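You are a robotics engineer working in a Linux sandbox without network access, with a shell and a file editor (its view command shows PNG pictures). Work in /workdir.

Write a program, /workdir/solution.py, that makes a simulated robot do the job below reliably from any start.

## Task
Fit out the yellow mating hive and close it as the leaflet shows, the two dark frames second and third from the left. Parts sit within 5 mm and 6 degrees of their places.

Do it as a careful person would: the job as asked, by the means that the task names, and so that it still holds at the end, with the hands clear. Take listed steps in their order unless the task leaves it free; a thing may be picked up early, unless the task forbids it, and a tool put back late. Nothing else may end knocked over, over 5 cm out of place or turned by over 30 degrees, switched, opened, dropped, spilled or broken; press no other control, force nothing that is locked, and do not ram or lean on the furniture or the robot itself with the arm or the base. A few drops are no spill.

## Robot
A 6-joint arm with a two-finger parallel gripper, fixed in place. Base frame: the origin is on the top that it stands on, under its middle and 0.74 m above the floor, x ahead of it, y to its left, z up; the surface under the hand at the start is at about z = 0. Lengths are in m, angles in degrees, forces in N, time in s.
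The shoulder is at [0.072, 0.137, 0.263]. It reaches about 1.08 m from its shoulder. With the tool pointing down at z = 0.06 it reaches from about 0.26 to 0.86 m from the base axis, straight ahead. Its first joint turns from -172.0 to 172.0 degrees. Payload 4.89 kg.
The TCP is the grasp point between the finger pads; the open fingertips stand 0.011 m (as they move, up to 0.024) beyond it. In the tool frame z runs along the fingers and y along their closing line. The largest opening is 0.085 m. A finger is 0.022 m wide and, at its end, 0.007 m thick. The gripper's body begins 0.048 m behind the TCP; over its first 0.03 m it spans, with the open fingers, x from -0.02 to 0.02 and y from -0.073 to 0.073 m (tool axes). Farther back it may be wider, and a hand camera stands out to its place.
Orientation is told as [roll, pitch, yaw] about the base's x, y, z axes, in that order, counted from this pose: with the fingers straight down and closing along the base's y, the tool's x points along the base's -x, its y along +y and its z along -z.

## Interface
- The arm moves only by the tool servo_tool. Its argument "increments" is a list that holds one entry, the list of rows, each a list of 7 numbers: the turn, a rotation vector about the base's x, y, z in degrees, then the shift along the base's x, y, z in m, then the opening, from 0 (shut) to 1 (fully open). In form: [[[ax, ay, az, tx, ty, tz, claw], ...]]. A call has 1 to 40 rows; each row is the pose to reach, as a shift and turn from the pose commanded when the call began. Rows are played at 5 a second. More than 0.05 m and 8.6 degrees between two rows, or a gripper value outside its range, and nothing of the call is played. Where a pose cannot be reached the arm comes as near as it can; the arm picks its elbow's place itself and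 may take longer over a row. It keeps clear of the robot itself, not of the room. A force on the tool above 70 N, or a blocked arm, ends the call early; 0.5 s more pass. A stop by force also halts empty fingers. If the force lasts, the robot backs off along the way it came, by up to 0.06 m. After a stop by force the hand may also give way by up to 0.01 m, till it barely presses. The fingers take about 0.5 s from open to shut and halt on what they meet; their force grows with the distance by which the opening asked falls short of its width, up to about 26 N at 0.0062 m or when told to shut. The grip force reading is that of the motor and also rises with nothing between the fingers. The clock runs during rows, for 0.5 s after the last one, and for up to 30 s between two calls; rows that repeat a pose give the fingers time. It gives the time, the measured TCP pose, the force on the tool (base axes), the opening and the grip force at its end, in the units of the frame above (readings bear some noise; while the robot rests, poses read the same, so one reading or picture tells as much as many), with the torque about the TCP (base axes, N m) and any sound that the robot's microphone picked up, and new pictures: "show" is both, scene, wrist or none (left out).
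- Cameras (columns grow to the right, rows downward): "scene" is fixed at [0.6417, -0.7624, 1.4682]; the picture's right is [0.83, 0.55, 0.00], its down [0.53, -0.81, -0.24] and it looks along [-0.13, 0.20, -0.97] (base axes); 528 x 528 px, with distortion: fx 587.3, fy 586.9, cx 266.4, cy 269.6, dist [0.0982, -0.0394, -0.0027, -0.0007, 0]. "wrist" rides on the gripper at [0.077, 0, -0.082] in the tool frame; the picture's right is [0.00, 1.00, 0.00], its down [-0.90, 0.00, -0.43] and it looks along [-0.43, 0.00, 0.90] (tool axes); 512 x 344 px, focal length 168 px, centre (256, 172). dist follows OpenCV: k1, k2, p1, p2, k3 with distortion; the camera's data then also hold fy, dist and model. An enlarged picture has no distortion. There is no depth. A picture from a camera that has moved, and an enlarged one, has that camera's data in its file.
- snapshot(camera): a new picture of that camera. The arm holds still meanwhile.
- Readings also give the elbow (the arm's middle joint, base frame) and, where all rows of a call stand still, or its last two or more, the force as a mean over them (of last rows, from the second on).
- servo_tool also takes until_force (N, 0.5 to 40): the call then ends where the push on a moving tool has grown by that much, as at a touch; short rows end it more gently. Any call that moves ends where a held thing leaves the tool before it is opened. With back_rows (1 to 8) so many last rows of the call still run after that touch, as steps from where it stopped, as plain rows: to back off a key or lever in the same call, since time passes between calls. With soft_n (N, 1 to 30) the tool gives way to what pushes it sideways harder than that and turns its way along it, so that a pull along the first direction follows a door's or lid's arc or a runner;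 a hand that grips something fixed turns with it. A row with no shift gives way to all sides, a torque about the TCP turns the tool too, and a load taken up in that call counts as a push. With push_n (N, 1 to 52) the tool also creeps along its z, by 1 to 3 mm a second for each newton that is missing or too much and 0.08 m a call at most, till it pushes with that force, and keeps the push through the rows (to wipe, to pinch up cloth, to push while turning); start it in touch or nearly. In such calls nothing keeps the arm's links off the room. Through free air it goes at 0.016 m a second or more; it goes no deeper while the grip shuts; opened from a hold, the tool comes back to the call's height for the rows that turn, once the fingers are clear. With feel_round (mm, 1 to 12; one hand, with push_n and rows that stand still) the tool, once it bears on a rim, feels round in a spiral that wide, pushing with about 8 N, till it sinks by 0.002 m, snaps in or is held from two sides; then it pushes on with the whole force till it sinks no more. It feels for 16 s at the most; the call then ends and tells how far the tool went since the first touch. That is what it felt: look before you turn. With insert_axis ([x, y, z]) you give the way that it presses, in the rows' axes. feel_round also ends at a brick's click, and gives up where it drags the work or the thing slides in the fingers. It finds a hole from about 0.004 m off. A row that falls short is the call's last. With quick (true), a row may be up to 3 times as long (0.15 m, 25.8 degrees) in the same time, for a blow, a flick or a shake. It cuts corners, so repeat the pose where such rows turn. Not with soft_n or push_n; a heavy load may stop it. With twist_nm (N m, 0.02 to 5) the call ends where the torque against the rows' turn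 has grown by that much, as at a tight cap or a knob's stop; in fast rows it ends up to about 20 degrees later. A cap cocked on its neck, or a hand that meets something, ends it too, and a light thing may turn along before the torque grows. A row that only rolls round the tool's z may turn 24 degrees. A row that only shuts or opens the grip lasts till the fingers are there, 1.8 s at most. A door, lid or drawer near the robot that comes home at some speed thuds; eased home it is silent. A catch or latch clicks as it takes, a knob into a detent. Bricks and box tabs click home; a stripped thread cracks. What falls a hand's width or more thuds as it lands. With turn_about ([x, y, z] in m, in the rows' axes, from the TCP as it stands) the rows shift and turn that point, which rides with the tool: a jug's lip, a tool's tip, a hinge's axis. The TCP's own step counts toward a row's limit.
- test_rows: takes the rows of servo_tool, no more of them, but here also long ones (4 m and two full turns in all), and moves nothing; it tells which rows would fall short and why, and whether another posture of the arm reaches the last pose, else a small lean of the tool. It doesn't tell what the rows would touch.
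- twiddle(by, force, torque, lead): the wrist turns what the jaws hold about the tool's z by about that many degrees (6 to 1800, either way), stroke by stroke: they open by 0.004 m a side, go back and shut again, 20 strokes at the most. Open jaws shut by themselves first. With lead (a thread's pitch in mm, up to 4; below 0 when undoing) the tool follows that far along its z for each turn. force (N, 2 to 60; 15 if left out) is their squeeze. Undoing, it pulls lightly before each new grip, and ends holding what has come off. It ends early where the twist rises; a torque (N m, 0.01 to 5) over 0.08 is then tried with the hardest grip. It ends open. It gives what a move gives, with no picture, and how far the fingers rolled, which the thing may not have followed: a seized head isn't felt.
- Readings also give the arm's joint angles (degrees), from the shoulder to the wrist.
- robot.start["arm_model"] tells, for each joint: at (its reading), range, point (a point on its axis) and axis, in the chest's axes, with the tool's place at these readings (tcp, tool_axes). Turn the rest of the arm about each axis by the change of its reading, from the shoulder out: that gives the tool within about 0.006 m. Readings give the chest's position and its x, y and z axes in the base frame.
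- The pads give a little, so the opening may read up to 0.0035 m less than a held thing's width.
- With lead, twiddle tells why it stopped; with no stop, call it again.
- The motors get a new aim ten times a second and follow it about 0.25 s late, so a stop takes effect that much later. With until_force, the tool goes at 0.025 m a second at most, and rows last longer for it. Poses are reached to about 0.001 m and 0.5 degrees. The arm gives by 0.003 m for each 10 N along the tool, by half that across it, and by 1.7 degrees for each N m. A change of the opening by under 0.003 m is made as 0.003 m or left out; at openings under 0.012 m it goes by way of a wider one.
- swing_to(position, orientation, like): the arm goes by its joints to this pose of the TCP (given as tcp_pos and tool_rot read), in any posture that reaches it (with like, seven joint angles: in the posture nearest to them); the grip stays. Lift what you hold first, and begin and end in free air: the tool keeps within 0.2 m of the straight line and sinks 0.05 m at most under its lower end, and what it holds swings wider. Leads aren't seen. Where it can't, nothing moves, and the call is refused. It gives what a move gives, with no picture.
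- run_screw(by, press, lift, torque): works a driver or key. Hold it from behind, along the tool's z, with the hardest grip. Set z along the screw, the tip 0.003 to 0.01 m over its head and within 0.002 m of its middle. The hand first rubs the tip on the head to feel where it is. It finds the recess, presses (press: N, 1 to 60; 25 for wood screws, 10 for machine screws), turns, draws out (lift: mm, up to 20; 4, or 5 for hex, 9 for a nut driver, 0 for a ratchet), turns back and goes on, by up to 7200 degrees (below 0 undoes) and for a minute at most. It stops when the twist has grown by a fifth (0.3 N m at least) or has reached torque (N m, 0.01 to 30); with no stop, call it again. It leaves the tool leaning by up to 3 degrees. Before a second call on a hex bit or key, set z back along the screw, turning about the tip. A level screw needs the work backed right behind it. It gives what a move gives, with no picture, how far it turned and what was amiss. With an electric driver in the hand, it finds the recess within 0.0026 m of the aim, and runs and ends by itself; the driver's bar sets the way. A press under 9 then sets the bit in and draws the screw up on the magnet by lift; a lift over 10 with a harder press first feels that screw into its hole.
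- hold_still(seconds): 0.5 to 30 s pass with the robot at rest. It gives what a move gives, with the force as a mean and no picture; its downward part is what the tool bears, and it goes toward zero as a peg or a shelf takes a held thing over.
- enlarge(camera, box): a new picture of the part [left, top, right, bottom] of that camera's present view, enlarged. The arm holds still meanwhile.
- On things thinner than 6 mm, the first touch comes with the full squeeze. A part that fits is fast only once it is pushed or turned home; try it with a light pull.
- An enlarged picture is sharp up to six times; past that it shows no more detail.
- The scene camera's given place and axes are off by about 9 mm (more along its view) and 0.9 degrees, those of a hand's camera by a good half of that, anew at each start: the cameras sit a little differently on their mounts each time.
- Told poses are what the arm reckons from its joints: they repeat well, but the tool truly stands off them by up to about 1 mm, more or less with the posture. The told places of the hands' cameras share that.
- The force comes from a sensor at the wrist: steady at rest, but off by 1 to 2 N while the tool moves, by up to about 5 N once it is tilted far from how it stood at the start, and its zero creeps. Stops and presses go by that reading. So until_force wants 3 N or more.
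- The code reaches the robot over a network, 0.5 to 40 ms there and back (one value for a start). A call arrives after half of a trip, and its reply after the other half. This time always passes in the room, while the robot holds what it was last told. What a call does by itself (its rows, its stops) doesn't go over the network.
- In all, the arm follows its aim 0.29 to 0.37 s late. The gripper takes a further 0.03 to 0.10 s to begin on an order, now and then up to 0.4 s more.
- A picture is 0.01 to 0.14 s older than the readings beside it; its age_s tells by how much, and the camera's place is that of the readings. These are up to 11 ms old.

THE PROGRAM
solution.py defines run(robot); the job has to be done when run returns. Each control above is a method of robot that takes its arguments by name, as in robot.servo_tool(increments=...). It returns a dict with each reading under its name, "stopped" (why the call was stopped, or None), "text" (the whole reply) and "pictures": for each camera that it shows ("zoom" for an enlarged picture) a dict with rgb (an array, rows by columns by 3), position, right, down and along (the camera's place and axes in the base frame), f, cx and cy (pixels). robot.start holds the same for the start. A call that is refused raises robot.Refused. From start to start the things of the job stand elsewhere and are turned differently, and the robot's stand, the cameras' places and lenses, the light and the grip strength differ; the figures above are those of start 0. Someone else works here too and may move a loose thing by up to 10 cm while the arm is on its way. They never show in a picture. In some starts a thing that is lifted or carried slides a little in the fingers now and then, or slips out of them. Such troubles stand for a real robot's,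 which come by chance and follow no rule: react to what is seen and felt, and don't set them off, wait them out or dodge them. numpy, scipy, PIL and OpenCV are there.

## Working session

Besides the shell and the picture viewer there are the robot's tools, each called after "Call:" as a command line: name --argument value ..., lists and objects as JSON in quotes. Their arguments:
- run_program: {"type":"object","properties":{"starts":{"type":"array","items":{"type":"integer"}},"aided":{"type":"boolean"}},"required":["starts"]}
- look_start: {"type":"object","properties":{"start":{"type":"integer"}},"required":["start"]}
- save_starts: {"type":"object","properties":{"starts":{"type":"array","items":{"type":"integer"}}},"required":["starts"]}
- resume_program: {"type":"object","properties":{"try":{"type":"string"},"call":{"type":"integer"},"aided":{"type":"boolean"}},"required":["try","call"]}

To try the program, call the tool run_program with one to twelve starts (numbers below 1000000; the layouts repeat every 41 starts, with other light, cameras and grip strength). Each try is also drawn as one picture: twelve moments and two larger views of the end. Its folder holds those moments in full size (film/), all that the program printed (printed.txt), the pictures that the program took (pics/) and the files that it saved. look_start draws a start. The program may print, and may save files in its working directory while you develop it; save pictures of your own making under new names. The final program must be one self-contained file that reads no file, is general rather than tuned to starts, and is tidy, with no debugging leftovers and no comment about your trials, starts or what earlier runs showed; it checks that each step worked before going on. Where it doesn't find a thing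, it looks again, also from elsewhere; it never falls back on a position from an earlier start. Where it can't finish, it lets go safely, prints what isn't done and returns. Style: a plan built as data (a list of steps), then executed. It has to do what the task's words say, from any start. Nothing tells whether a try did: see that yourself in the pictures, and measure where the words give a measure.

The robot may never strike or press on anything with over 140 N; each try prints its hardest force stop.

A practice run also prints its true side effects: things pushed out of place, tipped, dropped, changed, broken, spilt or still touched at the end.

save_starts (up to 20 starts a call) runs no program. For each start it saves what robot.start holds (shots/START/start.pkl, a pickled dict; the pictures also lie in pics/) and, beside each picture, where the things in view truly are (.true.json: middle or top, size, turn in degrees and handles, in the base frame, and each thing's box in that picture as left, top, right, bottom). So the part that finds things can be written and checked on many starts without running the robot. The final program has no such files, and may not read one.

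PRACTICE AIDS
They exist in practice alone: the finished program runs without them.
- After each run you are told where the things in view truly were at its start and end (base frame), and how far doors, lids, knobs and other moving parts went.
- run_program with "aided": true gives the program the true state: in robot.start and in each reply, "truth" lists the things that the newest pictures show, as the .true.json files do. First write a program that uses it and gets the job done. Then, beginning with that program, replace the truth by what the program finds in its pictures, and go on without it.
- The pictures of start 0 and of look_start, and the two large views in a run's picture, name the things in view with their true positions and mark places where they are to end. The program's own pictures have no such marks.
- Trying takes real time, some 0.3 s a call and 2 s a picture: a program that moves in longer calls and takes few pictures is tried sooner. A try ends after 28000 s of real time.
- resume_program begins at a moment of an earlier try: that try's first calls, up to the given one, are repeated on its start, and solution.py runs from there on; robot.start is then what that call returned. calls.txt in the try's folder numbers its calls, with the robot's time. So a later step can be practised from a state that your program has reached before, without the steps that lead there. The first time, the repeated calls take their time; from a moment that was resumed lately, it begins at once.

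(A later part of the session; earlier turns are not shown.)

```bash
cd /workdir && cat src/j_find.py
```

```text
# ---------------------------------------------------------------- finding the things

SURE, FAIR, FAINT = 0.8, 0.55, 0.35
LEDGES = (0.04, 0.07, 0.1, 0.125)
TABLE_QUARTERS = [(0.3, 0.3, 0.1), (0.7, 0.2, 0.0), (0.7, -0.25, 0.0), (0.3, -0.3, 0.0)]


def best_of(matches):
    return max(matches, key=lambda match: match.quality, default=Match(None, 0.0))


def preferred(likely, unlikely, factor):
    """The likely match, unless the other is better by that factor."""
    return unlikely if unlikely.quality > factor * likely.quality else likely


def judge(bench, thing, pose, views, reach, level=False):
    """Fit a thing from a first guess. A good match has a quality near 1; wrong colours lower it."""
    shape = thing.looks
    others = bench.bodies(thing, *bench.riders(thing))
    if thing.name in FURNISHINGS or thing.seat is not None or len(views) < 2:
        lift, tilt = 0.3, 0.1
    elif level:
        hinge = shape.cores[0] if thing.name in HANGING else shape.middle
        lift, tilt, pose = 3, 0.02, shift(*apply(pose, hinge)) @ turn("z", heading(pose[:3, 0])) @ shift(*-hinge)
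    else:
        lift, tilt = 3, 10 if shape is SLIDE or angle_between(pose[:3, 2], UP) > 4 else 1.5
    match = fit(shape, pose, views, (reach / MM, reach / MM, lift, tilt, tilt, 8), reach, others)
    return Match(match.pose, match.quality / thing.kind.plain * min(1, cover(shape, match.pose, views, others) / 0.55))


def fallen_attitudes(kind):
    tilts = (25, 55, 90) + (-25, -55, -90) * (kind.turns == 1)
    return tuple(turn(axis, tilt) for axis in ("x" if kind.turns > 2 else "xy") for tilt in tilts) + (turn("x", 180),)


def plausible(bench, thing, pose):
    """Whether a thing in this pose keeps out of the others, and rests on something."""
    if thing is bench.hive:
        return True
    bodies = bench.bodies(thing)
    if any(overlap(thing.shape, pose, *body) for body in bodies if body[0] not in (TRAY, RACK, CROWN)):
        return False
    fellows = [other.middle for other in bench.known() if other.name == thing.name and other is not thing]
    if any(np.linalg.norm(apply(pose, thing.shape.middle) - middle) < 0.012 for middle in fellows):
        return False
    on_ground = -0.012 < lowest(thing.shape, pose) < thing.kind.floor + 0.015
    return on_ground or any(gap(thing.shape, pose, *body) < 0.007 for body in bodies)


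def seek(bench, thing, views, centre, span, fallen):
    """The best match of a thing within `span` of `centre`; if `fallen`, in any attitude and on top of others too."""
    kind, filled = thing.kind, bench.riders(thing)
    attitudes = kind.attitudes + fallen_attitudes(kind) * fallen
    floors = (kind.floor if thing.seat is None else thing.pose[2, 3],) + LEDGES * (fallen and span < 0.4)
    most = 4 + 2 * kind.count + len(attitudes) + 3 * (len(floors) - 1) + 4 * (span > 0.4)
    guesses = [guess for shape in [thing.looks] + [SHEET] * (thing is bench.leaflet)
               for guess in search(shape, attitudes, views, centre, span, floors, most)
               if not filled or angle_between(guess[:3, 0], thing.pose[:3, 0]) < 90]
    rack = bench.first("frame rack").pose
    if thing.name in HANGING and rack is not None:
        hung = [rack @ shift(notch * MM, 0, kind.floor - rack[2, 3]) for notch in RACK_NOTCHES]
        guesses += [pose for pose in hung if np.abs(pose[:2, 3] - centre[:2]).max() < span]

    def trial(guess):
        pose, quality = judge(bench, thing, guess, views, np.clip(thing.shape.radius / 8, 0.006, 0.02))
        return Match(pose, quality if plausible(bench, thing, pose) else min(quality, 1) * 0.4)

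    matches = sorted(map(trial, guesses), key=lambda match: -match.quality)
    mirrors = UPRIGHT + kind.mirrors * (not filled and (fallen or kind.turns == 1))
    return best_of(matches + [trial(match.pose @ mirror) for match in matches[:2 + fallen] for mirror in mirrors])


def recognise(bench, thing, views, centre=None, span=0.13, fallen=False):
    """Find a thing in the views, where it was or within `span` of `centre`. Tells whether it was found."""
    if not views:
        return False
    half_hidden = thing.seat is not None or bench.load is not None
    fair, margin = (FAINT, 1.35) if half_hidden else (FAIR, 1.15)
    match = best_of([] if thing.pose is None else [judge(bench, thing, thing.pose, views, 0.005)])
    for anyhow in (False, True)[:1 + fallen]:
        if match.quality < SURE:
            other = seek(bench, thing, views, thing.middle if centre is None else centre, span, anyhow)
            match = preferred(match, other, margin if match.quality > fair else 1)
    if match.quality < fair:
        return False
    tilt = angle_between(match.pose[:3, 2], UP)
    if tilt > 8 and len(views) > 1:
        mirrored = [judge(bench, thing, match.pose @ mirror, views, 0.004) for mirror in thing.kind.mirrors]
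        match = best_of([match] + mirrored)
    if 0.3 < tilt < (24 if thing.name in HANGING else 8) and thing.shape is not SLIDE:
        match = preferred(judge(bench, thing, match.pose, views, 0.004, level=True), match, 1.15)
    bench.settle(thing, handiest(thing, match.pose) if tilt > 30 else match.pose)
    return True


def handiest(thing, pose):
    """Of the poses that a fallen part looks the same in, the one that its grips are laid out for."""
    if thing.kind.turns > 2:
        return pose @ turn("z", heading(pose[2, :2]) - 90)
    if thing.shape is CANDY:
        foot = (pose if thing.pose is None else thing.pose)[:3, 3]
        return min(pose, pose @ CANDY_FLIP, key=lambda twin: np.linalg.norm(twin[:3, 3] - foot) + 3 * twin[2, 3])
    return pose


def find_rack(bench, views):
    """Place the rack, which is hard to see, by the things that hang in it."""
    rack, hung = bench.first("frame rack"), [thing for thing in bench.known() if thing.name in HANGING]
    rack.pose = None
    guesses = [shift(*thing.middle[:2]) @ turn("z", heading(thing.pose[:3, 0]) + side) @ shift(-notch * MM)
               for thing in hung[:1] for side in (0, 180) for notch in RACK_NOTCHES]
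    held = [sum(abs(apply(inverse(guess), thing.middle)[0]) < 0.125 for thing in hung) for guess in guesses]
    rack.pose = best_of([judge(bench, rack, guess, views, 0.003)
                         for guess, count in zip(guesses, held) if count == max(held)]).pose


def face_board(bench):
    """The parts board looks much the same both ways round; the crown board and the feeder on it tell which it is."""
    board = bench.first("parts board")
    if board.pose is not None:
        crown, feeder = (apply(inverse(board.pose), bench.first(name).middle) for name in ("crown board", "feeder"))
        board.pose = board.pose @ turn("z", 180 * (crown[1] + feeder[0] > 0))


def spot_in_table(bench, thing, views):
    """Search the views for a thing: by its neighbour, or all over the table unless it hangs in the rack."""
    neighbour = bench.first(thing.kind.near) if thing.kind.near else None
    if thing.shape is RACK:
        find_rack(bench, views)
    elif neighbour in bench.known():
        recognise(bench, thing, views, neighbour.middle, 0.3)
    elif thing.name not in HANGING:
        recognise(bench, thing, views, (0.5, 0.0), 0.65)


def area(centre, span):
    return np.array(list(itertools.product(*((middle - span, middle + span) for middle in centre[:2]), (0, 0.1))))


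def locate(bench, thing, count=2):
    """Look at a thing closely. If it is not where it was, look round there, and then all over the table."""
    subject = [thing, *bench.riders(thing)]
    fallen = thing.name not in FURNISHINGS
    start = next((one.middle for one in (thing, bench.first(thing.kind.near or "hive")) if one.pose is not None), None)
    for centre, span, extra in ((start, 0, 0), (start, 0.14, 1), (start, 0.28, 1), ((0.55, 0.0), 0.5, 2)):
        if centre is None or (thing.pose is None and not span):
            continue
        if span:
            views = bench.look_at(area(centre, span), count + extra, subject)
            if not recognise(bench, thing, views, centre, span + 0.08, fallen):
                continue
        for _ in range(2):
            before = thing.middle
            views = bench.look_at(thing.corners(0.015), count + extra, subject)
            if not recognise(bench, thing, views, fallen=fallen and bool(span or thing.tried_grips)):
                break
            if np.linalg.norm(thing.middle - before) < 0.02:
                return views
    raise Trouble(f"the {thing.name} was not found")


def look_round(bench, thing):
    """See anew where the loose parts beside a thing are."""
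    beside = [other for other in bench.loose()
              if other is not thing and np.linalg.norm(other.middle - thing.middle) < 0.16]
    if beside:
        views = bench.look_at(np.vstack([other.corners(0.02) for other in beside]), 3, beside)
        for other in beside:
            recognise(bench, other, views, fallen=True)


def calibrate(bench, views=()):
    """Learn how the camera sits on its mount: from the open finger pads, and from views of the hive."""
    blend = copy.copy(bench.wide_views[0])
    blend.rgb, blend.blurs = np.median([view.rgb for view in bench.wide_views], axis=0), {}
    (_, tool), *blend.foreground = blend.foreground
    for reach in (0.008, 0.003):
        bench.camera.certainty = Camera.AS_MOUNTED
        fit(OPEN_PADS, tool, [blend], [0.05] * 6, reach, calibrate=True)
    if views:
        pose = shift(z=HIVE_LIFT - bench.hive.pose[2, 3]) @ bench.hive.pose
        match = fit(HIVE, pose, views, (10, 10, 0.3, 0.05, 0.05, 4), 0.006, bench.bodies(bench.hive), calibrate=True)
        bench.settle(bench.hive, match.pose)


def survey(bench):
    """Look over the table from high up. The base stays still, as its shoulder might sweep the leaflet."""
    arm = bench.arm
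    ready = arm.pose.copy()
    ready[:3, 3] = apply(shift(*HUB) @ turn("z", arm.joints[0]), (0.42, SIDE_STEP, 0.21))
    arm.move(ready, 0.15)
    arm.straighten_wrist()
    for stations in (((0.40, 0.6), (0.58, 0.45)), ((0.5, 0.55), (0.3, 0.5))):
        for order, station in zip((1, -1), stations):
            bench.wide_views += [bench.overlook(*station, np.array(target)) for target in TABLE_QUARTERS[::order]]
        spot_things(bench)
        if bench.hive.pose is not None and bench.leaflet.pose is not None:
            return
    if bench.hive.pose is None:
        locate(bench, bench.hive)


def spot_things(bench):
    """Find in the wide views what shows in them; the frames are left for a closer look."""
    bench.camera.balance(bench.wide_views)
    calibrate(bench)
    for thing in bench.things:
        if thing.pose is None and thing.name not in ("dark frame", "pale frame"):
            spot_in_table(bench, thing, bench.wide_views)
        if thing is bench.hive and thing.pose is not None:
            calibrate(bench, bench.wide_views)


def take_stock(bench):
    """Look closely at the hive and at both boards."""
    views = bench.look_at(bench.hive.corners(0.02), 4, [bench.hive])
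    if not recognise(bench, bench.hive, views):
        views = locate(bench, bench.hive, 4)
    bench.camera.balance(views + bench.wide_views)
    calibrate(bench, views + bench.wide_views[::2])
    if bench.first("excluder").pose is None:
        find_rack(bench, locate(bench, bench.first("excluder")) + bench.wide_views)
    for names in (("crown board", "parts board", "feeder", "candy block", "queen cage", "entrance slide", "cork"),
                  ("roof", "excluder", "frame rack", "pale frame", "dark frame")):
        group = [thing for name in names for thing in bench.things if thing.name == name]
        known = [thing.corners(0.03) for thing in group if thing.pose is not None and thing.shape is not TRAY]
        views = bench.look_at(np.vstack(known), 3, group) if known else []
        for thing in group:
            if thing.pose is None or thing.shape is RACK or not recognise(bench, thing, views):
                thing.pose = None
                spot_in_table(bench, thing, views)
    for thing in bench.things:
        if thing.pose is None and thing.name not in FURNISHINGS:
            locate(bench, thing)
    find_rack(bench, views + bench.wide_views)
    face_board(bench)
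    bench.wide_views.clear()
    for thing in bench.loose():
        thing.home = thing.pose
```

```bash
cd /workdir && cat src/l_hands.py src/m_leaflet.py src/z_main.py
```

```text
# ---------------------------------------------------------------- taking and setting down

TOUCH = 4.0
# Where a part catches: shifts in mm, across and along the closing line, and a swing about it.
NUDGES = [(0, 0, 0), (0, 0, 0), (2.5, 0, 0), (-2.5, 0, 0), (0, 0, 4), (0, 0, -4), (0, 2, 0), (0, -2, 0)]


def go_to(bench, tool):
    joints = joints_for(tool)
    if joints is None or not bench.travel(joints):
        raise Trouble("no free way was found for the arm")


def holds(bench, width):
    return max(width - 0.005, 0.001) < bench.arm.width < width + 0.003


def take(bench, thing, transfer):
    """Look once more from just above, reach in by feel, shut the fingers and lift."""
    arm, grip, planned = bench.arm, transfer.grip, thing.pose
    arm.opening = transfer.opening
    thing.tried_grips.append((planned @ grip.pose)[:3, 2])
    go_to(bench, backed_off(planned @ grip.pose)[-1])
    if not recognise(bench, thing, [bench.picture(thing.corners(0.03))]):
        raise Trouble(f"the {thing.name} is not where it was")
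    distance, angle = thing.error(planned)
    if distance > 0.006 or angle > 6:
        thing.tried_grips.pop()
        raise Trouble(f"the {thing.name} has moved")
    tool = nearest_twin(thing, thing.pose, planned) @ grip.pose
    stopped = arm.follow(backed_off(tool)[::-4], 0.022, until_force=TOUCH)
    if stopped and np.linalg.norm((arm.pose - tool)[:3, 3]) > 0.003:
        raise Trouble(f"the hand met something on its way to the {thing.name}")
    arm.set_fingers(0)
    if not holds(bench, grip.width):
        raise Trouble(f"the fingers missed the {thing.name}")
    bench.load, bench.load_pose, bench.load_width = thing, inverse(grip.pose), grip.width
    if arm.move(shift(z=transfer.rise) @ arm.pose, 0.022, until_force=12) or not holds(bench, grip.width):
        raise Trouble(f"the {thing.name} did not come up")


def nearest_twin(thing, pose, like):
    """The pose, turned as near to `like` as the thing's symmetry allows."""
    if thing.kind.turns > 2:
        return pose @ turn("z", heading((inverse(pose) @ like)[:3, 0]))
    return min(thing.twins(pose), key=lambda twin: np.linalg.norm(rotation_between(twin, like)))


def study_load(bench, views):
    """See how the part sits between the fingers. It may have slid down, and the lopsided slide may have swung."""
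    tool, load = bench.arm.pose, bench.load
    leeway = (0.3, 0.3, 0.6, 0.1, 1.0 if load.shape is SLIDE else 0.1, 0.1)
    best, *slid = [fit(load.shape, shift(z=-sag) @ tool @ bench.load_pose, views, leeway, 0.002, bench.bodies(), tool)
                   for sag in (0, 0.004, 0.008)]
    best = preferred(best, best_of(slid), 1.1)
    if best.quality > 0.3 * load.kind.plain:
        bench.load_pose = inverse(tool) @ best.pose


def line_up(bench, spot):
    """Hold the load over the spot, and see both in the same pictures."""
    arm, load = bench.arm, bench.load
    for _ in range(4):
        hover = spot.poses()[0] @ inverse(bench.load_pose)
        go_to(bench, vantage(bench, hover, spot.base))
        here = apply(arm.pose @ bench.load_pose, load.shape.corners)
        views = [bench.picture(np.vstack([here, apply(spot.goal, load.shape.corners)]))]
        if spot.base is not None:
            views.append(bench.picture(bench.hive.corners(0.01)))
        study_load(bench, views)
        if spot.base is not None:
            if not recognise(bench, bench.hive, views):
                raise Trouble("the hive is not where it was")
            if spot.base is not bench.hive:
                spot.base.pose = judge(bench, spot.base, spot.base.pose, views, 0.002).pose
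        better = spot.poses()[0] @ inverse(bench.load_pose)
        if np.linalg.norm((better - hover)[:3, 3]) < 0.006 and np.linalg.norm(rotation_between(better, hover)) < 4:
            return
    raise Trouble(f"the {load.name} could not be lined up")


def vantage(bench, hover, base):
    """The hover pose, or one beside it if the load would hide the hive."""
    if base is None or bench.load.shape.radius < 0.1 or joints_for(hover) is None:
        return hover
    room, rim = Room(bench.bodies()), apply(bench.hive.pose, HIVE.wire[HIVE.wire[:, 2] > 0.09][::5])
    options = [shift(*apply(turn("z", azimuth), (aside, 0, 0.05))) @ hover
               for aside in (0.12, 0.16, 0.2, 0.25) for azimuth in range(0, 360, 30)]
    options.sort(key=lambda tool: np.linalg.norm((tool - hover)[:3, 3]) - min(bench.sight_of(rim, tool), 0.7) / 2)
    return next((tool for tool in options if joints_for(tool) is not None
                 and np.abs(joints_for(tool) - joints_for(hover)).max() < 60
                 and room.lets_turn(bench.arm.joints[0], joints_for(tool)[0])
                 and room.clearance(joints_for(tool), bench.carried()) > 0.02), hover)


def set_down(bench, transfer, nudges=NUDGES):
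    """Lower the load by feel till it sits on its spot; where it catches, lift it and line it up anew."""
    arm, thing, spot = bench.arm, bench.load, transfer.spot
    for across, along, swing in nudges:
        line_up(bench, spot)
        grip = Grip(inverse(bench.load_pose), bench.load_width, 0)
        cost, drop = place_cost(bench, Room(bench.bodies()), grip, spot)
        if cost == np.inf and np.linalg.norm((grip.pose - transfer.grip.pose)[:3, 3]) > 0.003:
            raise Trouble(f"the {thing.name} has shifted too far in the hand")
        drop = drop if cost < np.inf else transfer.drop
        tools = [pose @ grip.pose @ turn("y", swing) for pose in spot.poses(drop)]
        aside = apply(turn("z", heading(tools[-1][:3, 1]) - 90), (across, along, 0)) * MM
        tools = [shift(*aside) @ tool for tool in tools[:-1]] + [shift(*aside / 2) @ tools[-1]]
        if np.linalg.norm((arm.pose - tools[0])[:3, 3]) > 0.012:
            go_to(bench, tools[0])
        stopped = (arm.follow([*tools[:-1], shift(z=0.006) @ tools[-1]], 0.012, until_force=TOUCH)
                   or arm.move(shift(z=0 if drop else -0.003) @ tools[-1], 0.006, until_force=TOUCH))
        if not holds(bench, bench.load_width):
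            raise Trouble(f"the {thing.name} slipped out")
        if not stopped or arm.pose[2, 3] - tools[-1][2, 3] < 0.003:
            let_go(bench)
            thing.pose = spot.goal
            return
        arm.follow([tool for tool in tools[::-1] if tool[2, 3] > arm.pose[2, 3]] or tools[:1], 0.03)
    raise Trouble(f"the {thing.name} would not go into its place")


def let_go(bench):
    arm = bench.arm
    bench.load.pose, bench.load = arm.pose @ bench.load_pose, None
    arm.set_fingers(bench.load_width + LET_GO)
    back_away(bench)


def back_away(bench):
    """Draw the hand back along its fingers, or upward where that is out of reach."""
    arm = bench.arm
    ways = [backed_off(arm.pose)[-1], shift(z=STAND_OFF) @ arm.pose, shift(z=STAND_OFF / 2) @ arm.pose]
    arm.move(next((tool for tool in ways if joints_for(tool) is not None), arm.pose), 0.025, until_force=8)


def put_aside(bench):
    """Set the load down where it came from or at another safe place; failing that, lower it by feel where it is."""
    arm, thing = bench.arm, bench.load
    room, grip = Room(bench.bodies()), Grip(inverse(bench.load_pose), bench.load_width, 0)
    spots = rests(bench, thing) + free_spots(bench, thing, thing.kind.lying, 2)
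    if lowest(thing.shape, thing.pose) < thing.kind.floor + 0.015:
        spots.insert(0, Spot(None, thing.pose, [(0, 0, 100)]))
    rated = ((spot, *place_cost(bench, room, grip, spot)) for spot in spots)
    for spot, cost, drop in itertools.islice((option for option in rated if option[1] < 6), 3):
        with contextlib.suppress(Trouble):
            return set_down(bench, Transfer(cost, grip, None, None, spot, drop), NUDGES[:2])
        if not holds(bench, bench.load_width):
            return None
    arm.move(shift(z=-lowest(thing.shape, arm.pose @ bench.load_pose)) @ arm.pose, 0.015, until_force=TOUCH)
    return let_go(bench)


def recover(bench):
    """After trouble: put down what is still held, note where it fell if it is not, and get the hand clear."""
    arm = bench.arm
    if bench.load is not None and holds(bench, bench.load_width):
        put_aside(bench)
    if bench.load is not None:
        thing, pose = bench.load, arm.pose @ bench.load_pose
        thing.pose, bench.load = shift(z=thing.kind.floor - lowest(thing.shape, pose)) @ pose, None
    elif arm.opening < arm.width:
        arm.set_fingers(arm.width + LET_GO)
    if Room(bench.bodies()).clearance(arm.joints, bench.carried()) < 0.02:
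        back_away(bench)


def sits_well(bench, thing, tolerance):
    """Check in the pictures that a part that was let go is on its spot, within so many mm and degrees."""
    spot, views = thing.spot, [bench.picture(thing.corners(0.03))]
    for last in (False, True):
        match = judge(bench, thing, spot.goal, views, 0.004, level=True)
        thing.pose = match.pose
        distance, angle = thing.error(spot.goal)
        if match.quality > (0.4 if last else 0.65) and distance < tolerance * MM and angle < tolerance + 1:
            return True
        if not last:
            views += bench.look_at(np.vstack([thing.corners(), bench.hive.corners()]), 2, bench.things, views)
            recognise(bench, bench.hive, views[1:])
    return False


def look_hive_over(bench):
    """A feeder or crown board that has been knocked out of its place counts as loose again, with what it holds."""
    views = locate(bench, bench.hive, 3)
    for taker in [thing for thing in bench.riders(bench.hive) if thing.name in TAKERS][:1]:
        if recognise(bench, taker, views, span=0.04):
            distance, angle = taker.error(taker.spot.goal)
            if distance < 0.005 and angle < 5:
                bench.seat(taker)
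            else:
                print(f"The {taker.name} has been knocked out of its place.")
                bench.unseat([thing for thing in bench.called if taker in (thing, thing.spot.base)])


def advance(bench, thing, tolerance):
    """Make one move that brings a part nearer to its spot, and seat it once it is there."""
    if thing.error(thing.spot.goal)[0] < 0.006 and sits_well(bench, thing, tolerance):
        bench.seat(thing)
        return
    carried, transfer = next_transfer(bench, thing, thing.spot)
    if carried is not thing:
        locate(bench, carried)
    take(bench, carried, transfer)
    set_down(bench, transfer)
    if carried is thing and transfer.spot.way is thing.spot.way and sits_well(bench, thing, 4):
        bench.seat(thing)


def fit_in(bench):
    """Bring the parts that are due to their spots, trying again after trouble."""
    troubles, tries = [], itertools.count()
    while bench.due():
        if next(tries) == 12:
            raise Trouble(f"the {bench.due()[0].name} does not stay in its place")
        try:
            if troubles:
                look_hive_over(bench)
                look_round(bench, bench.due()[-1])
            for thing in bench.due()[::-1]:
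                locate(bench, thing, 2 + (thing.shape is SLIDE))
            advance(bench, bench.due()[0], min(6, 4 + len(troubles)))
        except Trouble as trouble:
            recover(bench)
            troubles.append(str(trouble))
            if troubles.count(str(trouble)) == 4:
                raise
            print(f"Trying again: {trouble}.")


def install(bench, name, base, *place):
    """Bring the handiest part of that name to its place."""
    spot = Spot(bench.first(base), *place)
    loose = [thing for thing in bench.loose() if thing.name == name]
    costs = [getattr(len(loose) > 1 and best_transfer(bench, one, one.pose, [spot]), "cost", np.inf) for one in loose]
    bench.called.append(loose[np.argmin(costs)])
    bench.called[-1].spot = spot
    fit_in(bench)


def inspect(bench):
    look_hive_over(bench)
    fit_in(bench)


# ---------------------------------------------------------------- the leaflet, which stands in the shoulder's sweep

def arm_space(bench):
    """Capsules that the shoulder and the upper arm fill, as the arm turns and reaches for the parts."""
    parts = [thing.middle - HUB for thing in bench.loose() + [bench.hive]]
    leftmost = max(heading(part) - np.degrees(np.arcsin(SIDE_STEP / np.hypot(*part[:2]))) for part in parts)
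    return ([limbs([base, 0, 90, 90, 90, 0])[0] for base in range(-60, 31, 5)]
            + [limbs([leftmost + 2, lift, 30, 90, 90, 0])[1] for lift in (50, 70)])


def arm_room(space, pose):
    """The clearance of a leaflet in this pose from that space."""
    corner = apply(pose, SHEET.wire[(SHEET.wire[:, 0] < 0) & (SHEET.wire[:, 2] > 0.18)])
    return min(capsule_gap(corner, *capsule) for capsule in space)


def roomier_stance(bench, space):
    """The nearest pose out of the arm's way that the leaflet can be carried to; failing that, the roomiest."""
    leaflet, room = bench.leaflet, Room(bench.bodies(bench.leaflet))
    least = min(0.005, room.gap_to(LEAFLET, leaflet.pose, table=False) - 0.001)

    def pose_at(x, y, yaw, share=1.0):
        return leaflet.pose @ shift(share * x, share * y) @ turn("z", share * yaw)

    def cost(option):
        return np.hypot(*option[:2]) + abs(option[2]) / 1000 - 15 * min(arm_room(space, pose_at(*option)), 0.012)

    options = itertools.product(np.arange(-0.01, 0.13, 0.005), np.arange(-0.03, 0.101, 0.01), range(-24, 9, 4))
    for option in sorted(options, key=cost):
        if all(room.gap_to(LEAFLET, shift(z=lift) @ pose_at(*option, share), table=False) > least - slack
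               for share, lift, slack in ((1, 0, 0), (0.25, 0.01, 0.003), (0.5, 0.01, 0.003), (0.75, 0.01, 0.003))):
            return pose_at(*option)
    return leaflet.pose


def carry_leaflet(bench, target):
    """Lift the leaflet a little by its top edge and stand it at the target."""
    arm, leaflet = bench.arm, bench.leaflet
    room = Room(bench.bodies(leaflet))
    usable = [grip for grip in leaflet.kind.grips
              if within_reach(bench, Room(bench.bodies()), backed_off(leaflet.pose @ grip.pose)[::4])
              and within_reach(bench, room, [target @ grip.pose, leaflet.pose @ grip.pose])]
    if not usable:
        raise Trouble("the leaflet is out of reach")
    tools = [leaflet.pose @ grip.pose for grip in usable]
    grip = usable[np.argmin([slant_cost(tool) + abs(joints_for(tool)[5]) / 300 for tool in tools])]
    arm.opening = 0.04
    go_to(bench, backed_off(leaflet.pose @ grip.pose)[-1])
    arm.move(leaflet.pose @ grip.pose, 0.022, until_force=TOUCH)
    arm.set_fingers(0)
    if holds(bench, grip.width):
        grip = grip._replace(pose=inverse(leaflet.pose) @ arm.pose)
        arm.move(shift(z=0.01) @ arm.pose, 0.02)
        arm.move(shift(z=0.01) @ target @ grip.pose, 0.02, until_force=TOUCH + 1)
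        arm.move(shift(z=(target @ grip.pose - arm.pose)[2, 3]) @ arm.pose, 0.01)
        leaflet.pose = arm.pose @ inverse(grip.pose)
    arm.set_fingers(0.04)
    back_away(bench)
    locate(bench, leaflet)


def ease_past(bench, *bases):
    """Turn the arm's base slowly to these angles, if the shoulder cannot keep clear of the leaflet on the way."""
    if not Room(bench.bodies()).lets_turn(bench.arm.joints[0], bases[0]):
        print("The shoulder has to ease past the leaflet.")
        bench.travel(upright(bench.arm.joints))
        for base in bases:
            bench.arm.swing(np.linspace(bench.arm.joints, [base, *bench.arm.joints[1:]], 60), 0.04)
        locate(bench, bench.leaflet)


def make_room(bench):
    """Stand the leaflet back as little as lets the arm pass."""
    leaflet = bench.leaflet
    if leaflet.pose is None:
        return
    bench.leaflet_home, space = leaflet.pose, arm_space(bench)
    ease_past(bench, 45)
    locate(bench, leaflet)
    for _ in range(3):
        present = arm_room(space, leaflet.pose)
        target = leaflet.pose if present > 0.005 else roomier_stance(bench, space)
        if arm_room(space, target) < present + 0.003:
            break
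        carry_leaflet(bench, target)
    ease_past(bench, -60, 45)


def restore_leaflet(bench):
    for _ in range(3):
        if bench.leaflet_home is None:
            return
        distance, angle = bench.leaflet.error(bench.leaflet_home)
        if distance < 0.025 and angle < 18:
            return
        locate(bench, bench.leaflet)
        carry_leaflet(bench, bench.leaflet_home)


def stand_clear(bench):
    bench.arm.opening = FULL_OPENING
    bench.travel(upright(bench.arm.joints))


# ---------------------------------------------------------------- the plan

def hang(name, notch):
    return install, name, "hive", at(notch, 0, RIM_Z - KINDS[name].shape.solids[0][:, 2].min() / MM), [(0, 0, 100)], 4


# Each step: what it does, the function, and its arguments. A part's place is given as the thing that
# takes it, the pose in that thing's frame and the way there; see Spot.
PLAN = [
    ("find the hive and its parts", survey),
    ("make room for the arm", make_room),
    ("take stock", take_stock),
    ("put the entrance slide in its guides", install, "entrance slide",
     "hive", at(ENTRANCE_X, -63.6, FLOOR_Z), [(0, -12, 100), (0, -10, 48), (0, -0.4, 42)], 14),
    ("stand the feeder at the right end", install, "feeder",
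     "hive", at(FEEDER_X, 0, FLOOR_Z), [(0, 0, 118)]),
    ("put a candy block in the feeder's front half", install, "candy block",
     "feeder", at(0.5, -26, 4), [(0, 0, 115)], 6, -3.3),
    ("put a candy block in the feeder's back half", install, "candy block",
     "feeder", at(0.5, 26, 4), [(0, 0, 115)], 6, -3.3),
    ("see that the feeder has kept its place", inspect),
    ("hang the excluder beside the feeder", *hang("excluder", EXCLUDER_NOTCH)),
    ("hang a dark frame second from the left", *hang("dark frame", NOTCHES[1])),
    ("hang a dark frame third from the left", *hang("dark frame", NOTCHES[2])),
    ("hang a pale frame first from the left", *hang("pale frame", NOTCHES[0])),
    ("hang a pale frame fourth from the left", *hang("pale frame", NOTCHES[3])),
    ("hang a pale frame fifth from the left", *hang("pale frame", NOTCHES[4])),
    ("lay the crown board on, its big hole over the feeder", install, "crown board",
     "hive", at(0, 0, LEDGE_Z + 0.7), [(0, 0, 25)]),
    ("put the cork in the big hole", install, "cork",
     "crown board", at(BIG_HOLE_X, 0, 2), [(0, 0, 18)]),
    ("hang the queen cage in the small hole", install, "queen cage",
     "crown board", at(SMALL_HOLE_X, 0, -36), [(0, 0, 54)]),
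    ("put the roof on", install, "roof",
     "hive", at(0, 0, 98.5), [(0, 0, 50)]),
]
TIDY_UP = [
    ("put down what is still held", recover),
    ("put the leaflet back", restore_leaflet),
    ("take the hand clear", stand_clear),
]


def execute(bench, steps):
    """Take the steps in their order, up to one that fails."""
    for number, (_, action, *arguments) in enumerate(steps):
        try:
            action(bench, *arguments)
        except Exception as trouble:
            print(f"Stopped: {trouble}. Not done: {'; '.join(step[0] for step in steps[number:])}.")
            return False
    return True


def run(robot):
    bench = Bench(robot)
    if all([execute(bench, PLAN)] + [execute(bench, [step]) for step in TIDY_UP]):
        print("The hive is fitted out and closed.")
```

```bash
cd /workdir && cat src/a_head.py src/h_bench.py src/i_things.py; cat t60.py; cat ev.sh; cat build.py
```

```text
"""Fit out the mating hive and close it, in the order of the leaflet.

Every part is found with the wrist camera, by matching a solid model to the colours and edges
in the pictures. Grasps are chosen with a model of the arm and hand, and parts are set down by
feel. PLAN, at the end of the file, lists the steps. Lengths are in m and angles in degrees,
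but the solid models are written in mm.
"""
import contextlib
import copy
import itertools
from collections import namedtuple
from functools import cached_property, lru_cache

import cv2
import numpy as np
from scipy.linalg import block_diag
from scipy.ndimage import distance_transform_edt, maximum_filter, minimum_filter
from scipy.spatial import ConvexHull, Delaunay, KDTree
from scipy.spatial.transform import Rotation, Slerp

MM = 0.001
UP = np.array([0.0, 0.0, 1.0])


class Trouble(Exception):
    """A step did not go as it should."""


# ---------------------------------------------------------------- getting about and taking pictures

class Bench:
    """The robot at its table, and what it knows of the things there."""

    def __init__(self, robot):
        self.arm, self.camera = Arm(robot), Camera(robot.start["pictures"]["wrist"])
        self.things = [Thing(name) for name, kind in KINDS.items() for _ in range(kind.count)]
        self.hive, self.leaflet = self.first("hive"), self.first("leaflet")
        self.load, self.load_pose, self.load_width = None, None, None
        self.leaflet_home, self.wide_views, self.called = None, [], []

    def first(self, name):
        return next(thing for thing in self.things if thing.name == name)

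    def known(self):
        return [thing for thing in self.things if thing.pose is not None]

    def loose(self):
        """The parts that are still to go into the hive."""
        return [thing for thing in self.known() if thing.seat is None and thing.name not in FURNISHINGS]

    def riders(self, thing):
        """What moves with a thing: with the hive, the parts that are seated in it."""
        return [other for other in self.things if thing is self.hive and other.seat is not None]

    def settle(self, thing, pose):
        thing.pose = pose
        for rider in self.riders(thing):
            rider.pose = pose @ rider.seat

    def due(self):
        """The parts that the plan has called for and that are not seated, in its order."""
        return [thing for thing in self.called if thing.seat is None]

    def seat(self, thing):
        """Count a part as sitting level on its spot from now on."""
        found = inverse(thing.spot.goal) @ nearest_twin(thing, thing.pose, thing.spot.goal)
        thing.pose = thing.spot.goal @ shift(*found[:2, 3]) @ turn("z", heading(found[:3, 0]))
        thing.seat = inverse(self.hive.pose) @ thing.pose
        self.redraw_hive()

    def unseat(self, things):
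        for thing in things:
            thing.seat = None
        self.redraw_hive()

    def redraw_hive(self):
        self.hive.looks = joined([(HIVE, np.eye(4))] + [(rider.shape, rider.seat) for rider in self.riders(self.hive)])

    def bodies(self, *without):
        return [(thing.shape, thing.pose) for thing in self.known() if thing is not self.load and thing not in without]

    def carried(self):
        """The hand and its load, in the tool's frame."""
        if self.load is None:
            return [(hand(self.arm.opening), np.eye(4))]
        return [(hand(max(self.arm.width, 0)), np.eye(4)), (self.load.shape, self.load_pose)]

    def travel(self, joints):
        """Go to these joint angles if there is a free way."""
        steps = Room(self.bodies()).route(self.arm.joints, joints, self.carried())
        return steps is not None and self.arm.swing(steps, 0.13 if self.load else 0.2)

    def sight_of(self, points, tool):
        """The share of the points that the camera sees past the hand and its load, in this pose of the tool."""
        eye = tool @ CAMERA_IN_TOOL
        local = apply(inverse(eye), points)
        framed = (np.abs(local[:, :2]) * self.camera.focal < local[:, 2:] * self.camera.size / 2).all(1)
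        return (framed & unhidden(points, eye[:3, 3], [(shape, tool @ pose) for shape, pose in self.carried()])).mean()

    def picture(self, points=None):
        """A picture from where the hand is, enlarged on the points as far as they fit in."""
        size, zoom = self.camera.size, 1
        if points is not None:
            local = apply(inverse(self.arm.pose @ CAMERA_IN_TOOL @ twist(self.camera.correction)), points)
            pixels = size / 2 + self.camera.focal * local[:, :2] / local[:, 2:].clip(0.01)
            low, high = pixels.min(0).clip(0, size), pixels.max(0).clip(0, size)
            zoom = min(5, (size / (high - low + 16)).min())
        if zoom < 1.15:
            picture = self.arm.call("snapshot", camera="wrist")["pictures"]["wrist"]
        else:
            corner = ((low + high - size / zoom) / 2).clip(0, size - size / zoom)
            frame = [int(value) for value in (*corner, *(corner + size / zoom))]
            picture = self.arm.call("enlarge", camera="wrist", box=frame)["pictures"]["zoom"]
        robot = FIXTURES + [(UPPER_LIMB, arm_frames(self.arm.joints)[1])]
        return View(picture, self.camera, [(shape, self.arm.pose @ pose) for shape, pose in self.carried()] + robot)

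    def overlook(self, reach, height, target):
        """A wide picture of the target from high up, taken without turning the arm's base."""
        centre = shift(*apply(shift(*HUB) @ turn("z", self.arm.joints[0]), (reach, SIDE_STEP, height)))
        options = []
        for yaw, pitch in itertools.product(range(0, 360, 15), range(-40, 51, 10)):
            tool = centre @ turn("z", yaw) @ turn("y", pitch) @ DOWN @ shift(z=TOOL_LENGTH)
            joints, eye = joints_for(tool), tool @ CAMERA_IN_TOOL @ turn("x", 15)
            if joints is not None and joints[1] < 30:
                miss = angle_between(eye[:3, 2], target - eye[:3, 3])
                options.append((miss + 0.03 * np.abs(joints - self.arm.joints).max(), joints))
        self.arm.swing(np.linspace(self.arm.joints, min(options, key=lambda option: option[0])[1], 60), 0.2)
        return self.picture()

    def look_at(self, points, count, subject=(), earlier=()):
        """Pictures of the points from as different sides as can be reached."""
        centre = (points.min(0) + points.max(0)) / 2
        nearest = 0.22 + 0.7 * np.linalg.norm(points - centre, axis=1).max()
        probes = centre + 0.4 * (points[::max(1, len(points) // 8)] - centre)
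        others, room, options = self.bodies(*subject), Room(self.bodies()), []
        for azimuth, lean, far in itertools.product(range(0, 360, 30), (15, 33), (1, 1.4, 1.9)):
            stand = shift(*centre) @ turn("z", azimuth) @ turn("x", 180 + lean) @ shift(z=-nearest * far)
            hidden = 1 - unhidden(probes, stand[:3, 3], others).mean()
            for roll in range(0, 360, 45):
                eye = stand @ turn("z", roll) @ turn("x", -10)
                joints = joints_for(eye @ inverse(CAMERA_IN_TOOL))
                if joints is not None:
                    slant = angle_between(tool_pose(joints)[:3, 2], -UP)
                    options.append((0.8 * far + 3 * hidden + max(0, slant - 30) / 30, eye, joints))
        views = []
        for _ in range(count):
            eyes = [view.pose for view in [*earlier, *views]]

            def cost(option):
                alike = sum(1.5 * np.exp(-(angle_between(option[1][:3, 3] - centre, eye[:3, 3] - centre) / 35) ** 2)
                            + 0.6 * np.exp(-(angle_between(option[1][:3, 1], eye[:3, 1]) / 60) ** 2) for eye in eyes)
                return option[0] + alike + np.abs((option[2] - self.arm.joints) * [2, 1, 1, 1, 1, 1]).max() / 300

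            free = (joints for _, _, joints in sorted(options, key=cost)
                    if room.clearance(joints, self.carried()) > 0.025 and room.lets_turn(self.arm.joints[0], joints[0]))
            if any(self.travel(joints) for joints in itertools.islice(free, 12)):
                views.append(self.picture(points))
        return views


# ---------------------------------------------------------------- the things, and where to hold them

Grip = namedtuple("Grip", "pose width cost")
LEANS = (0, -12, 12, -22, 22, -32, 32)
ALL_ROUND = tuple(range(-180, 180, 15))


def grips(point, across, width, depths, leans=LEANS, cost=0.0, slant=0):
    """Grips that close along the heading `across`, with the fingertips `depths` past the point (mm).

    The tool leans about its closing line; the first of the depths costs least.
    """
    frame = shift(*np.multiply(point, MM)) @ turn("z", across - 90) @ turn("x", slant) @ DOWN
    return [Grip(frame @ turn("y", lean) @ shift(z=depth * MM - fingertip(width * MM)) @ turn("z", side), width * MM,
                 cost + 0.6 * rank)
            for (rank, depth), lean, side in itertools.product(enumerate(depths), leans, (0, 180))]


def rescue_grips(points, axis, width, depths):
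    """Grips from all round that close along an axis, for a part that has fallen over."""
    return [grip for point in points
            for grip in grips(point, 90 * (axis != "x"), width, depths, ALL_ROUND, 1.5, 90 * (axis == "z"))]


def round_grips(top, width, depths):
    return ([grip for across in range(0, 180, 15) for grip in grips((0, 0, top), across, width, depths)]
            + rescue_grips([(0, 0, top - 7), (0, 0, top - 12)], "x", width, (6, 1)))


def frame_grips(top, bar, body):
    """Grips on the top bar, best where the camera sees the frame's foot; if it lies flat, on the rim or a lug."""
    on_bar = [grip._replace(cost=grip.cost + (grip.pose[2, 0] > -0.15)) for y in (0, -25, 25)
              for grip in grips((0, y, top), 0, bar, (11, 8, 6), cost=abs(y) / 20)]
    on_rim = (rescue_grips([(0, y, top - 6) for y in (-50, 0, 50)], "x", bar, (6,))
              + rescue_grips([(0, -44, 40), (0, 44, 40), (0, -44, 4), (0, 0, 4), (0, 44, 4)], "x", body, (6,)))
    on_lug = [grip._replace(pose=shift(z=(top - 6) * MM) @ turn("y", side) @ grip.pose)
              for side in (-90, 90) for y in (-63, 63)
              for grip in grips((0, y, bar / 2), 0, 12, (bar - 3, bar - 6), (0, -15, 15, -30, 30), cost=1.0)]
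    return on_bar + on_rim + on_lug


def turns_about(point, *turns):
    centre = shift(*np.multiply(point, MM))
    return tuple(centre @ one @ inverse(centre) for one in turns)


CROWN_GRIPS = (grips((2, 0, 22), 90, 16, (12, 10, 8), LEANS + (-42, 42))
               + grips((10, 0, 22), 0, 60, (12, 10, 8), LEANS + (-42, 42), cost=1.0))
SLIDE_GRIPS = (grips((0, -18, 43), 0, 15, (6, 3), range(-100, 101, 10))
               + [grip for z in (40, 47, 28) for grip in grips((0, -2.4, z), 0, 50, (7, 4), ALL_ROUND, cost=0.5)]
               + rescue_grips([(x, -2.4, z) for x in (-20, 20) for z in (8, 44)], "y", 4.8, (5,))
               + rescue_grips([(x, -2.4, 25) for x in (-17, 17)], "z", 50, (5,)))
FEEDER_GRIPS = (grips((0, 0, 96), 90, 10, (22, 14)) + rescue_grips([(0, 0, 82)], "y", 10, (10, 4))
                + rescue_grips([(0, y, 45) for y in (-35, 0, 35)], "x", 41, (10,)))
CANDY_GRIPS = grips((0, 0, 89.7), 0, 28.4, (9, 7)) + [
    grip for axis, width in (("x", 28.4), ("y", 33.4))
    for grip in rescue_grips([(0, 0, z) for z in (80, 68, 45, 22, 10)], axis, width, (5, 0))]
CAGE_GRIPS = round_grips(58, 22, (11, 9)) + rescue_grips([(0, 0, 10), (0, 0, 26)], "x", 12, (4,))
UPRIGHT, ON_SIDE, ON_FACE = (np.eye(4),), (turn("y", 90),), (turn("x", 90),)
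BACK_TO_FRONT = (turn("z", 180),)
FRAME_MIRRORS = turns_about((0, 0, 44), *(turn("x", angle) for angle in (90, 180, 270)))
SLIDE_MIRRORS = turns_about((0, -2.4, 25), *(turn("y", 90 * k) @ turn("z", 180 * (k // 4)) for k in range(1, 8)))
CANDY_FLIP, = turns_about((0, 0, 44.85), turn("x", 180))
HIVE_LIFT = 0.001
FURNISHINGS = ("hive", "basin", "leaflet", "parts board", "frame rack")
TAKERS = ("feeder", "crown board")
HANGING = ("excluder", "pale frame", "dark frame")

# turns: in how many positions about its upright axis it is alike; plain: the quality of a good match;
# near: the thing it is first looked for by; floor: the height it is likely to rest at;
# mirrors: turns that it looks much the same after; lying: how it can be laid down; attitudes: how it may be found.
Kind = namedtuple("Kind", "shape count turns plain near floor grips mirrors lying attitudes",
                  defaults=((), (), UPRIGHT, UPRIGHT))
KINDS = {
    "hive": Kind(HIVE, 1, 1, 0.36, None, HIVE_LIFT, (), BACK_TO_FRONT),
    "leaflet": Kind(LEAFLET, 1, 1, 0.48, None, 0.0, grips((0, 54.7, 264.6), 90, 3.3, (30,), (0, -20, 20), slant=-30),
                    BACK_TO_FRONT),
    "basin": Kind(BASIN, 1, 2, 0.35, None, 0.0),
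    "roof": Kind(ROOF, 1, 2, 0.6, None, 0.008, grips((0, 0, 62), 90, 18, (13, 11, 9))),
    "crown board": Kind(CROWN, 1, 1, 0.55, None, 0.008, CROWN_GRIPS, BACK_TO_FRONT),
    "parts board": Kind(TRAY, 1, 1, 0.45, "crown board", 0.0, (), BACK_TO_FRONT),
    "feeder": Kind(FEEDER, 1, 2, 0.58, "parts board", 0.008, FEEDER_GRIPS, (), ON_SIDE),
    "candy block": Kind(CANDY, 2, 2, 0.62, "parts board", 0.006, CANDY_GRIPS, (turn("z", 90),), ON_SIDE + ON_FACE),
    "queen cage": Kind(CAGE, 1, 12, 0.54, "parts board", 0.006, CAGE_GRIPS,
                       turns_about((0, 0, 29), turn("x", 180)), ON_FACE),
    "entrance slide": Kind(SLIDE, 1, 1, 0.6, "parts board", 0.006, SLIDE_GRIPS, SLIDE_MIRRORS,
                           (turn("x", 56), turn("x", -90)), tuple(turn("x", tilt) for tilt in (0, 30, 55, -90, 180))),
    "cork": Kind(CORK, 1, 12, 0.6, "parts board", 0.006, round_grips(21, 32, (12, 10, 7)),
                 turns_about((0, 0, 13.5), turn("x", 180)), ON_FACE),
    "excluder": Kind(EXCLUDER, 1, 2, 0.52, "roof", 0.010, frame_grips(94, 12, 3), FRAME_MIRRORS, ON_SIDE),
    "frame rack": Kind(RACK, 1, 1, 0.35, "excluder", 0.0),
    "pale frame": Kind(PALE_FRAME, 3, 2, 0.44, "frame rack", 0.016, frame_grips(88, 16, 12), FRAME_MIRRORS, ON_SIDE),
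    "dark frame": Kind(DARK_FRAME, 2, 2, 0.32, "frame rack", 0.016, frame_grips(88, 16, 12), FRAME_MIRRORS, ON_SIDE),
}


class Thing:
    """One thing on the table. Its pose is None while it is not found; once seated it rides with the hive."""

    def __init__(self, name):
        self.name, self.kind, self.shape = name, KINDS[name], KINDS[name].shape
        self.looks, self.tried_grips = self.shape, []
        self.pose = self.home = self.seat = self.spot = None

    @property
    def middle(self):
        return apply(self.pose, self.shape.middle)

    def corners(self, margin=0.0):
        """The corners of a box round the thing."""
        return apply(self.pose, list(itertools.product(*zip(self.shape.low - margin, self.shape.high + margin))))

    def twins(self, pose):
        return [pose @ turn("z", 360 * k / self.kind.turns) for k in range(self.kind.turns)]

    def error(self, pose):
        """How far it is from a pose: a distance and an angle."""
        turned = min(np.linalg.norm(rotation_between(self.pose, twin)) for twin in self.twins(pose))
        angle = angle_between(self.pose[:3, 2], pose[:3, 2]) if self.kind.turns > 2 else turned
        return np.linalg.norm(self.middle - apply(pose, self.shape.middle)), angle
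# compact verdict: worst true offset of each part in the hive frame, from the last picture's truth
from dv import *
import dv
G={'entrance slide':[(-35,-77.5,38)],'feeder':[(90,0,62)],'candy block':[(90,26,63),(90,-26,63)],'excluder':[(56.1,0,65)],'dark frame':[(-66,0,68),(-35,0,68)],'pale frame':[(-97.1,0,68),(-3.9,0,68),(27.1,0,68)],'crown board':[(0,0,124)],'cork':[(90,0,124)],'queen cage':[(-50.6,0,106)],'roof':[(0,0,131)]}
for run in sys.argv[1:]:
    L=runlog(run)[0]; tr=L[-1]['truth']; H=tpose(tr['hive'][0]); worst=[]
    for n,gs in G.items():
        for g in gs:
            ts=tr.get(n,[]); d=[np.linalg.norm(apply(inverse(H),t['centre'])*1e3-g) for t in ts]
            t=ts[int(np.argmin(d))]; yaw=abs((t['yaw']-tr['hive'][0]['yaw']+90)%180-90)*(n not in('cork','queen cage'))
            worst.append((round(min(d),1),n,round(yaw),t['tilt']))
    print(run,'OK' if max(worst)[0]<5 and max(max(w[2:]) for w in worst)<6 else 'BAD',sorted(worst)[::-1][:2],'angle',max((max(w[2:]),w[1]) for w in worst)); dv._runs.clear()
# ev.sh RUN...: the events of runs
for r in "$@"; do echo "== $r"; grep -E 'MOVED|TROUBLE|heard|leant|short|False|REST|left the|STOP [^s]|above 70|blocked' runs/$r/log.txt | sed -e 's/  */ /g' -e 's/STOP stopped in row \([0-9]*\): the force on the tool changed.*got/TOUCH\1/' -e 's/; the commanded pose is now the measured one//'| cut -c1-170 | head -${N:-14}; grep -E ' load ' runs/$r/log.txt | awk '{for(i=1;i<=NF;i++) if($i=="moved"){x=$(i+1);sub(/\[/,"",x);z=$(i+3);sub(/\]/,"",z); if(x*x+z*z>9) print}}' | sed 's/  */ /g' | cut -c1-170; done
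# build.py [tail.py ...]: src modules (+ dev tails) -> solution.py
import glob,sys
txt=''.join(open(f).read() for f in sorted(glob.glob('/workdir/src/*.py')))
for f in sys.argv[1:]: txt+='\n\n'+open(f).read()
open('/workdir/solution.py','w').write(txt); compile(txt,'solution.py','exec'); print(txt.count('\n'),'lines')
```

```bash
cd /workdir && cat mk.sh && python build.py exp/log.py && awk 'length>120' src/*.py | wc -l && (time python t54.py 037_start91 037_start93 2>&1 | tail -40)
```

```text
# mk.sh "starts a" "starts b": the mock on two cores
export OMP_NUM_THREADS=1 OPENBLAS_NUM_THREADS=1; M=${M:-mock.py}
(timeout 570 python $M $1 > tmp/m1.txt 2>&1 & timeout 570 python $M $2 > tmp/m2.txt 2>&1; wait); cut -c1-${W:-330} tmp/m1.txt tmp/m2.txt | tail -40
2076 lines
0
037_start91 | cage [-53. 117.  37.]
037_start93 | cage [ 82. 144.  37.] | excluder MISSING | frame rack MISSING | pale frame MISSING | pale frame MISSING | pale frame MISSING | dark frame MISSING | dark frame MISSING
real	0m29.701s
user	0m31.066s
sys	0m0.539s
```

```bash
cd /workdir && cat t54.py; W=330 bash mk.sh "0 1" "8 18"
```

```text
# replay the rack-group search of take_stock with the present palette
from dv import *
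import dv
for r in sys.argv[1:]:
    txt=open(f'runs/{r}/log.txt').read().split('take stock')[1].split('STEP 3')[0]
    n=int(re.search(r'recognise hive \[(\d+),',txt).group(1))
    mp=dv.make_palette; dv.make_palette=lambda g:None
    b,V=replay(r,list(range(8))+list(range(n,n+4))); dv.make_palette=mp; b.camera.balance(V); pal=b.camera.palette; dv.make_palette=lambda g:None
    out=[]
    for first,names in (('crown board',("crown board", "parts board", "feeder", "candy block", "queen cage", "entrance slide", "cork")),('roof',("roof", "excluder", "frame rack", "pale frame", "dark frame"))):
        ids=[int(x) for x in re.search(r'recognise '+first+r' \[([\d, ]+)\]',txt).group(1).split(',')]
        b,views=replay(r,ids); b.camera.palette=pal
        group = [thing for name in names for thing in b.things if thing.name == name]
        for thing in group:
            if thing.pose is None or thing.shape is RACK or not recognise(b, thing, views):
                thing.pose = None
                spot_in_table(b, thing, views)
            ts=views[-1].truth.get(thing.name)
            if thing.pose is None: out.append(thing.name+' MISSING')
            elif ts:
                e=min(np.linalg.norm(thing.middle-t['centre']) for t in ts)
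                if e>0.004: out.append('%s off %.0f'%(thing.name,e*1e3))
        if first=='crown board' and b.first('queen cage').pose is not None and b.first('parts board').pose is not None:
            face_board(b); out.append('cage %s'%(apply(inverse(b.first('parts board').pose),b.first('queen cage').middle)*1e3).round(0))
    dv.make_palette=mp; dv._runs.clear()
    print(r,*out,sep=' | ',flush=True)
0: L(0,0,-12) ent* 6.5(5,59,o12) exc 4.0(11,11,o7,d4) dar 3.6(31,31,o7) pal 4.2(0,0,o12,d4) pal 4.9(31,31,o12) OK robot 700s calls 222 pics 116 cpu 42s
1: L(40,10,-20) can# 0.0(0,0,o12)70s ent* 3.2(28,30,o12) exc 3.7(11,11,o7) pal 4.2(0,0,o12,d4) L(-34,-23,20) OK robot 779s calls 250 pics 127 cpu 111s
8: L(0,0,-24) ent* 2.8(1,29,o7) exc 4.0(11,11,o7,d4) pal 4.2(0,0,o12,d4) pal 3.5(31,31,o12) [high 211]L(0,0,24) OK robot 745s calls 237 pics 120 cpu 44s
18: L(90,80,-8) ent* 4.9(8,45,o4) exc 3.0(11,11,o7,d4) pal 4.2(0,0,o12,d4) L(-78,-92,8) OK robot 728s calls 230 pics 120 cpu 39s
```

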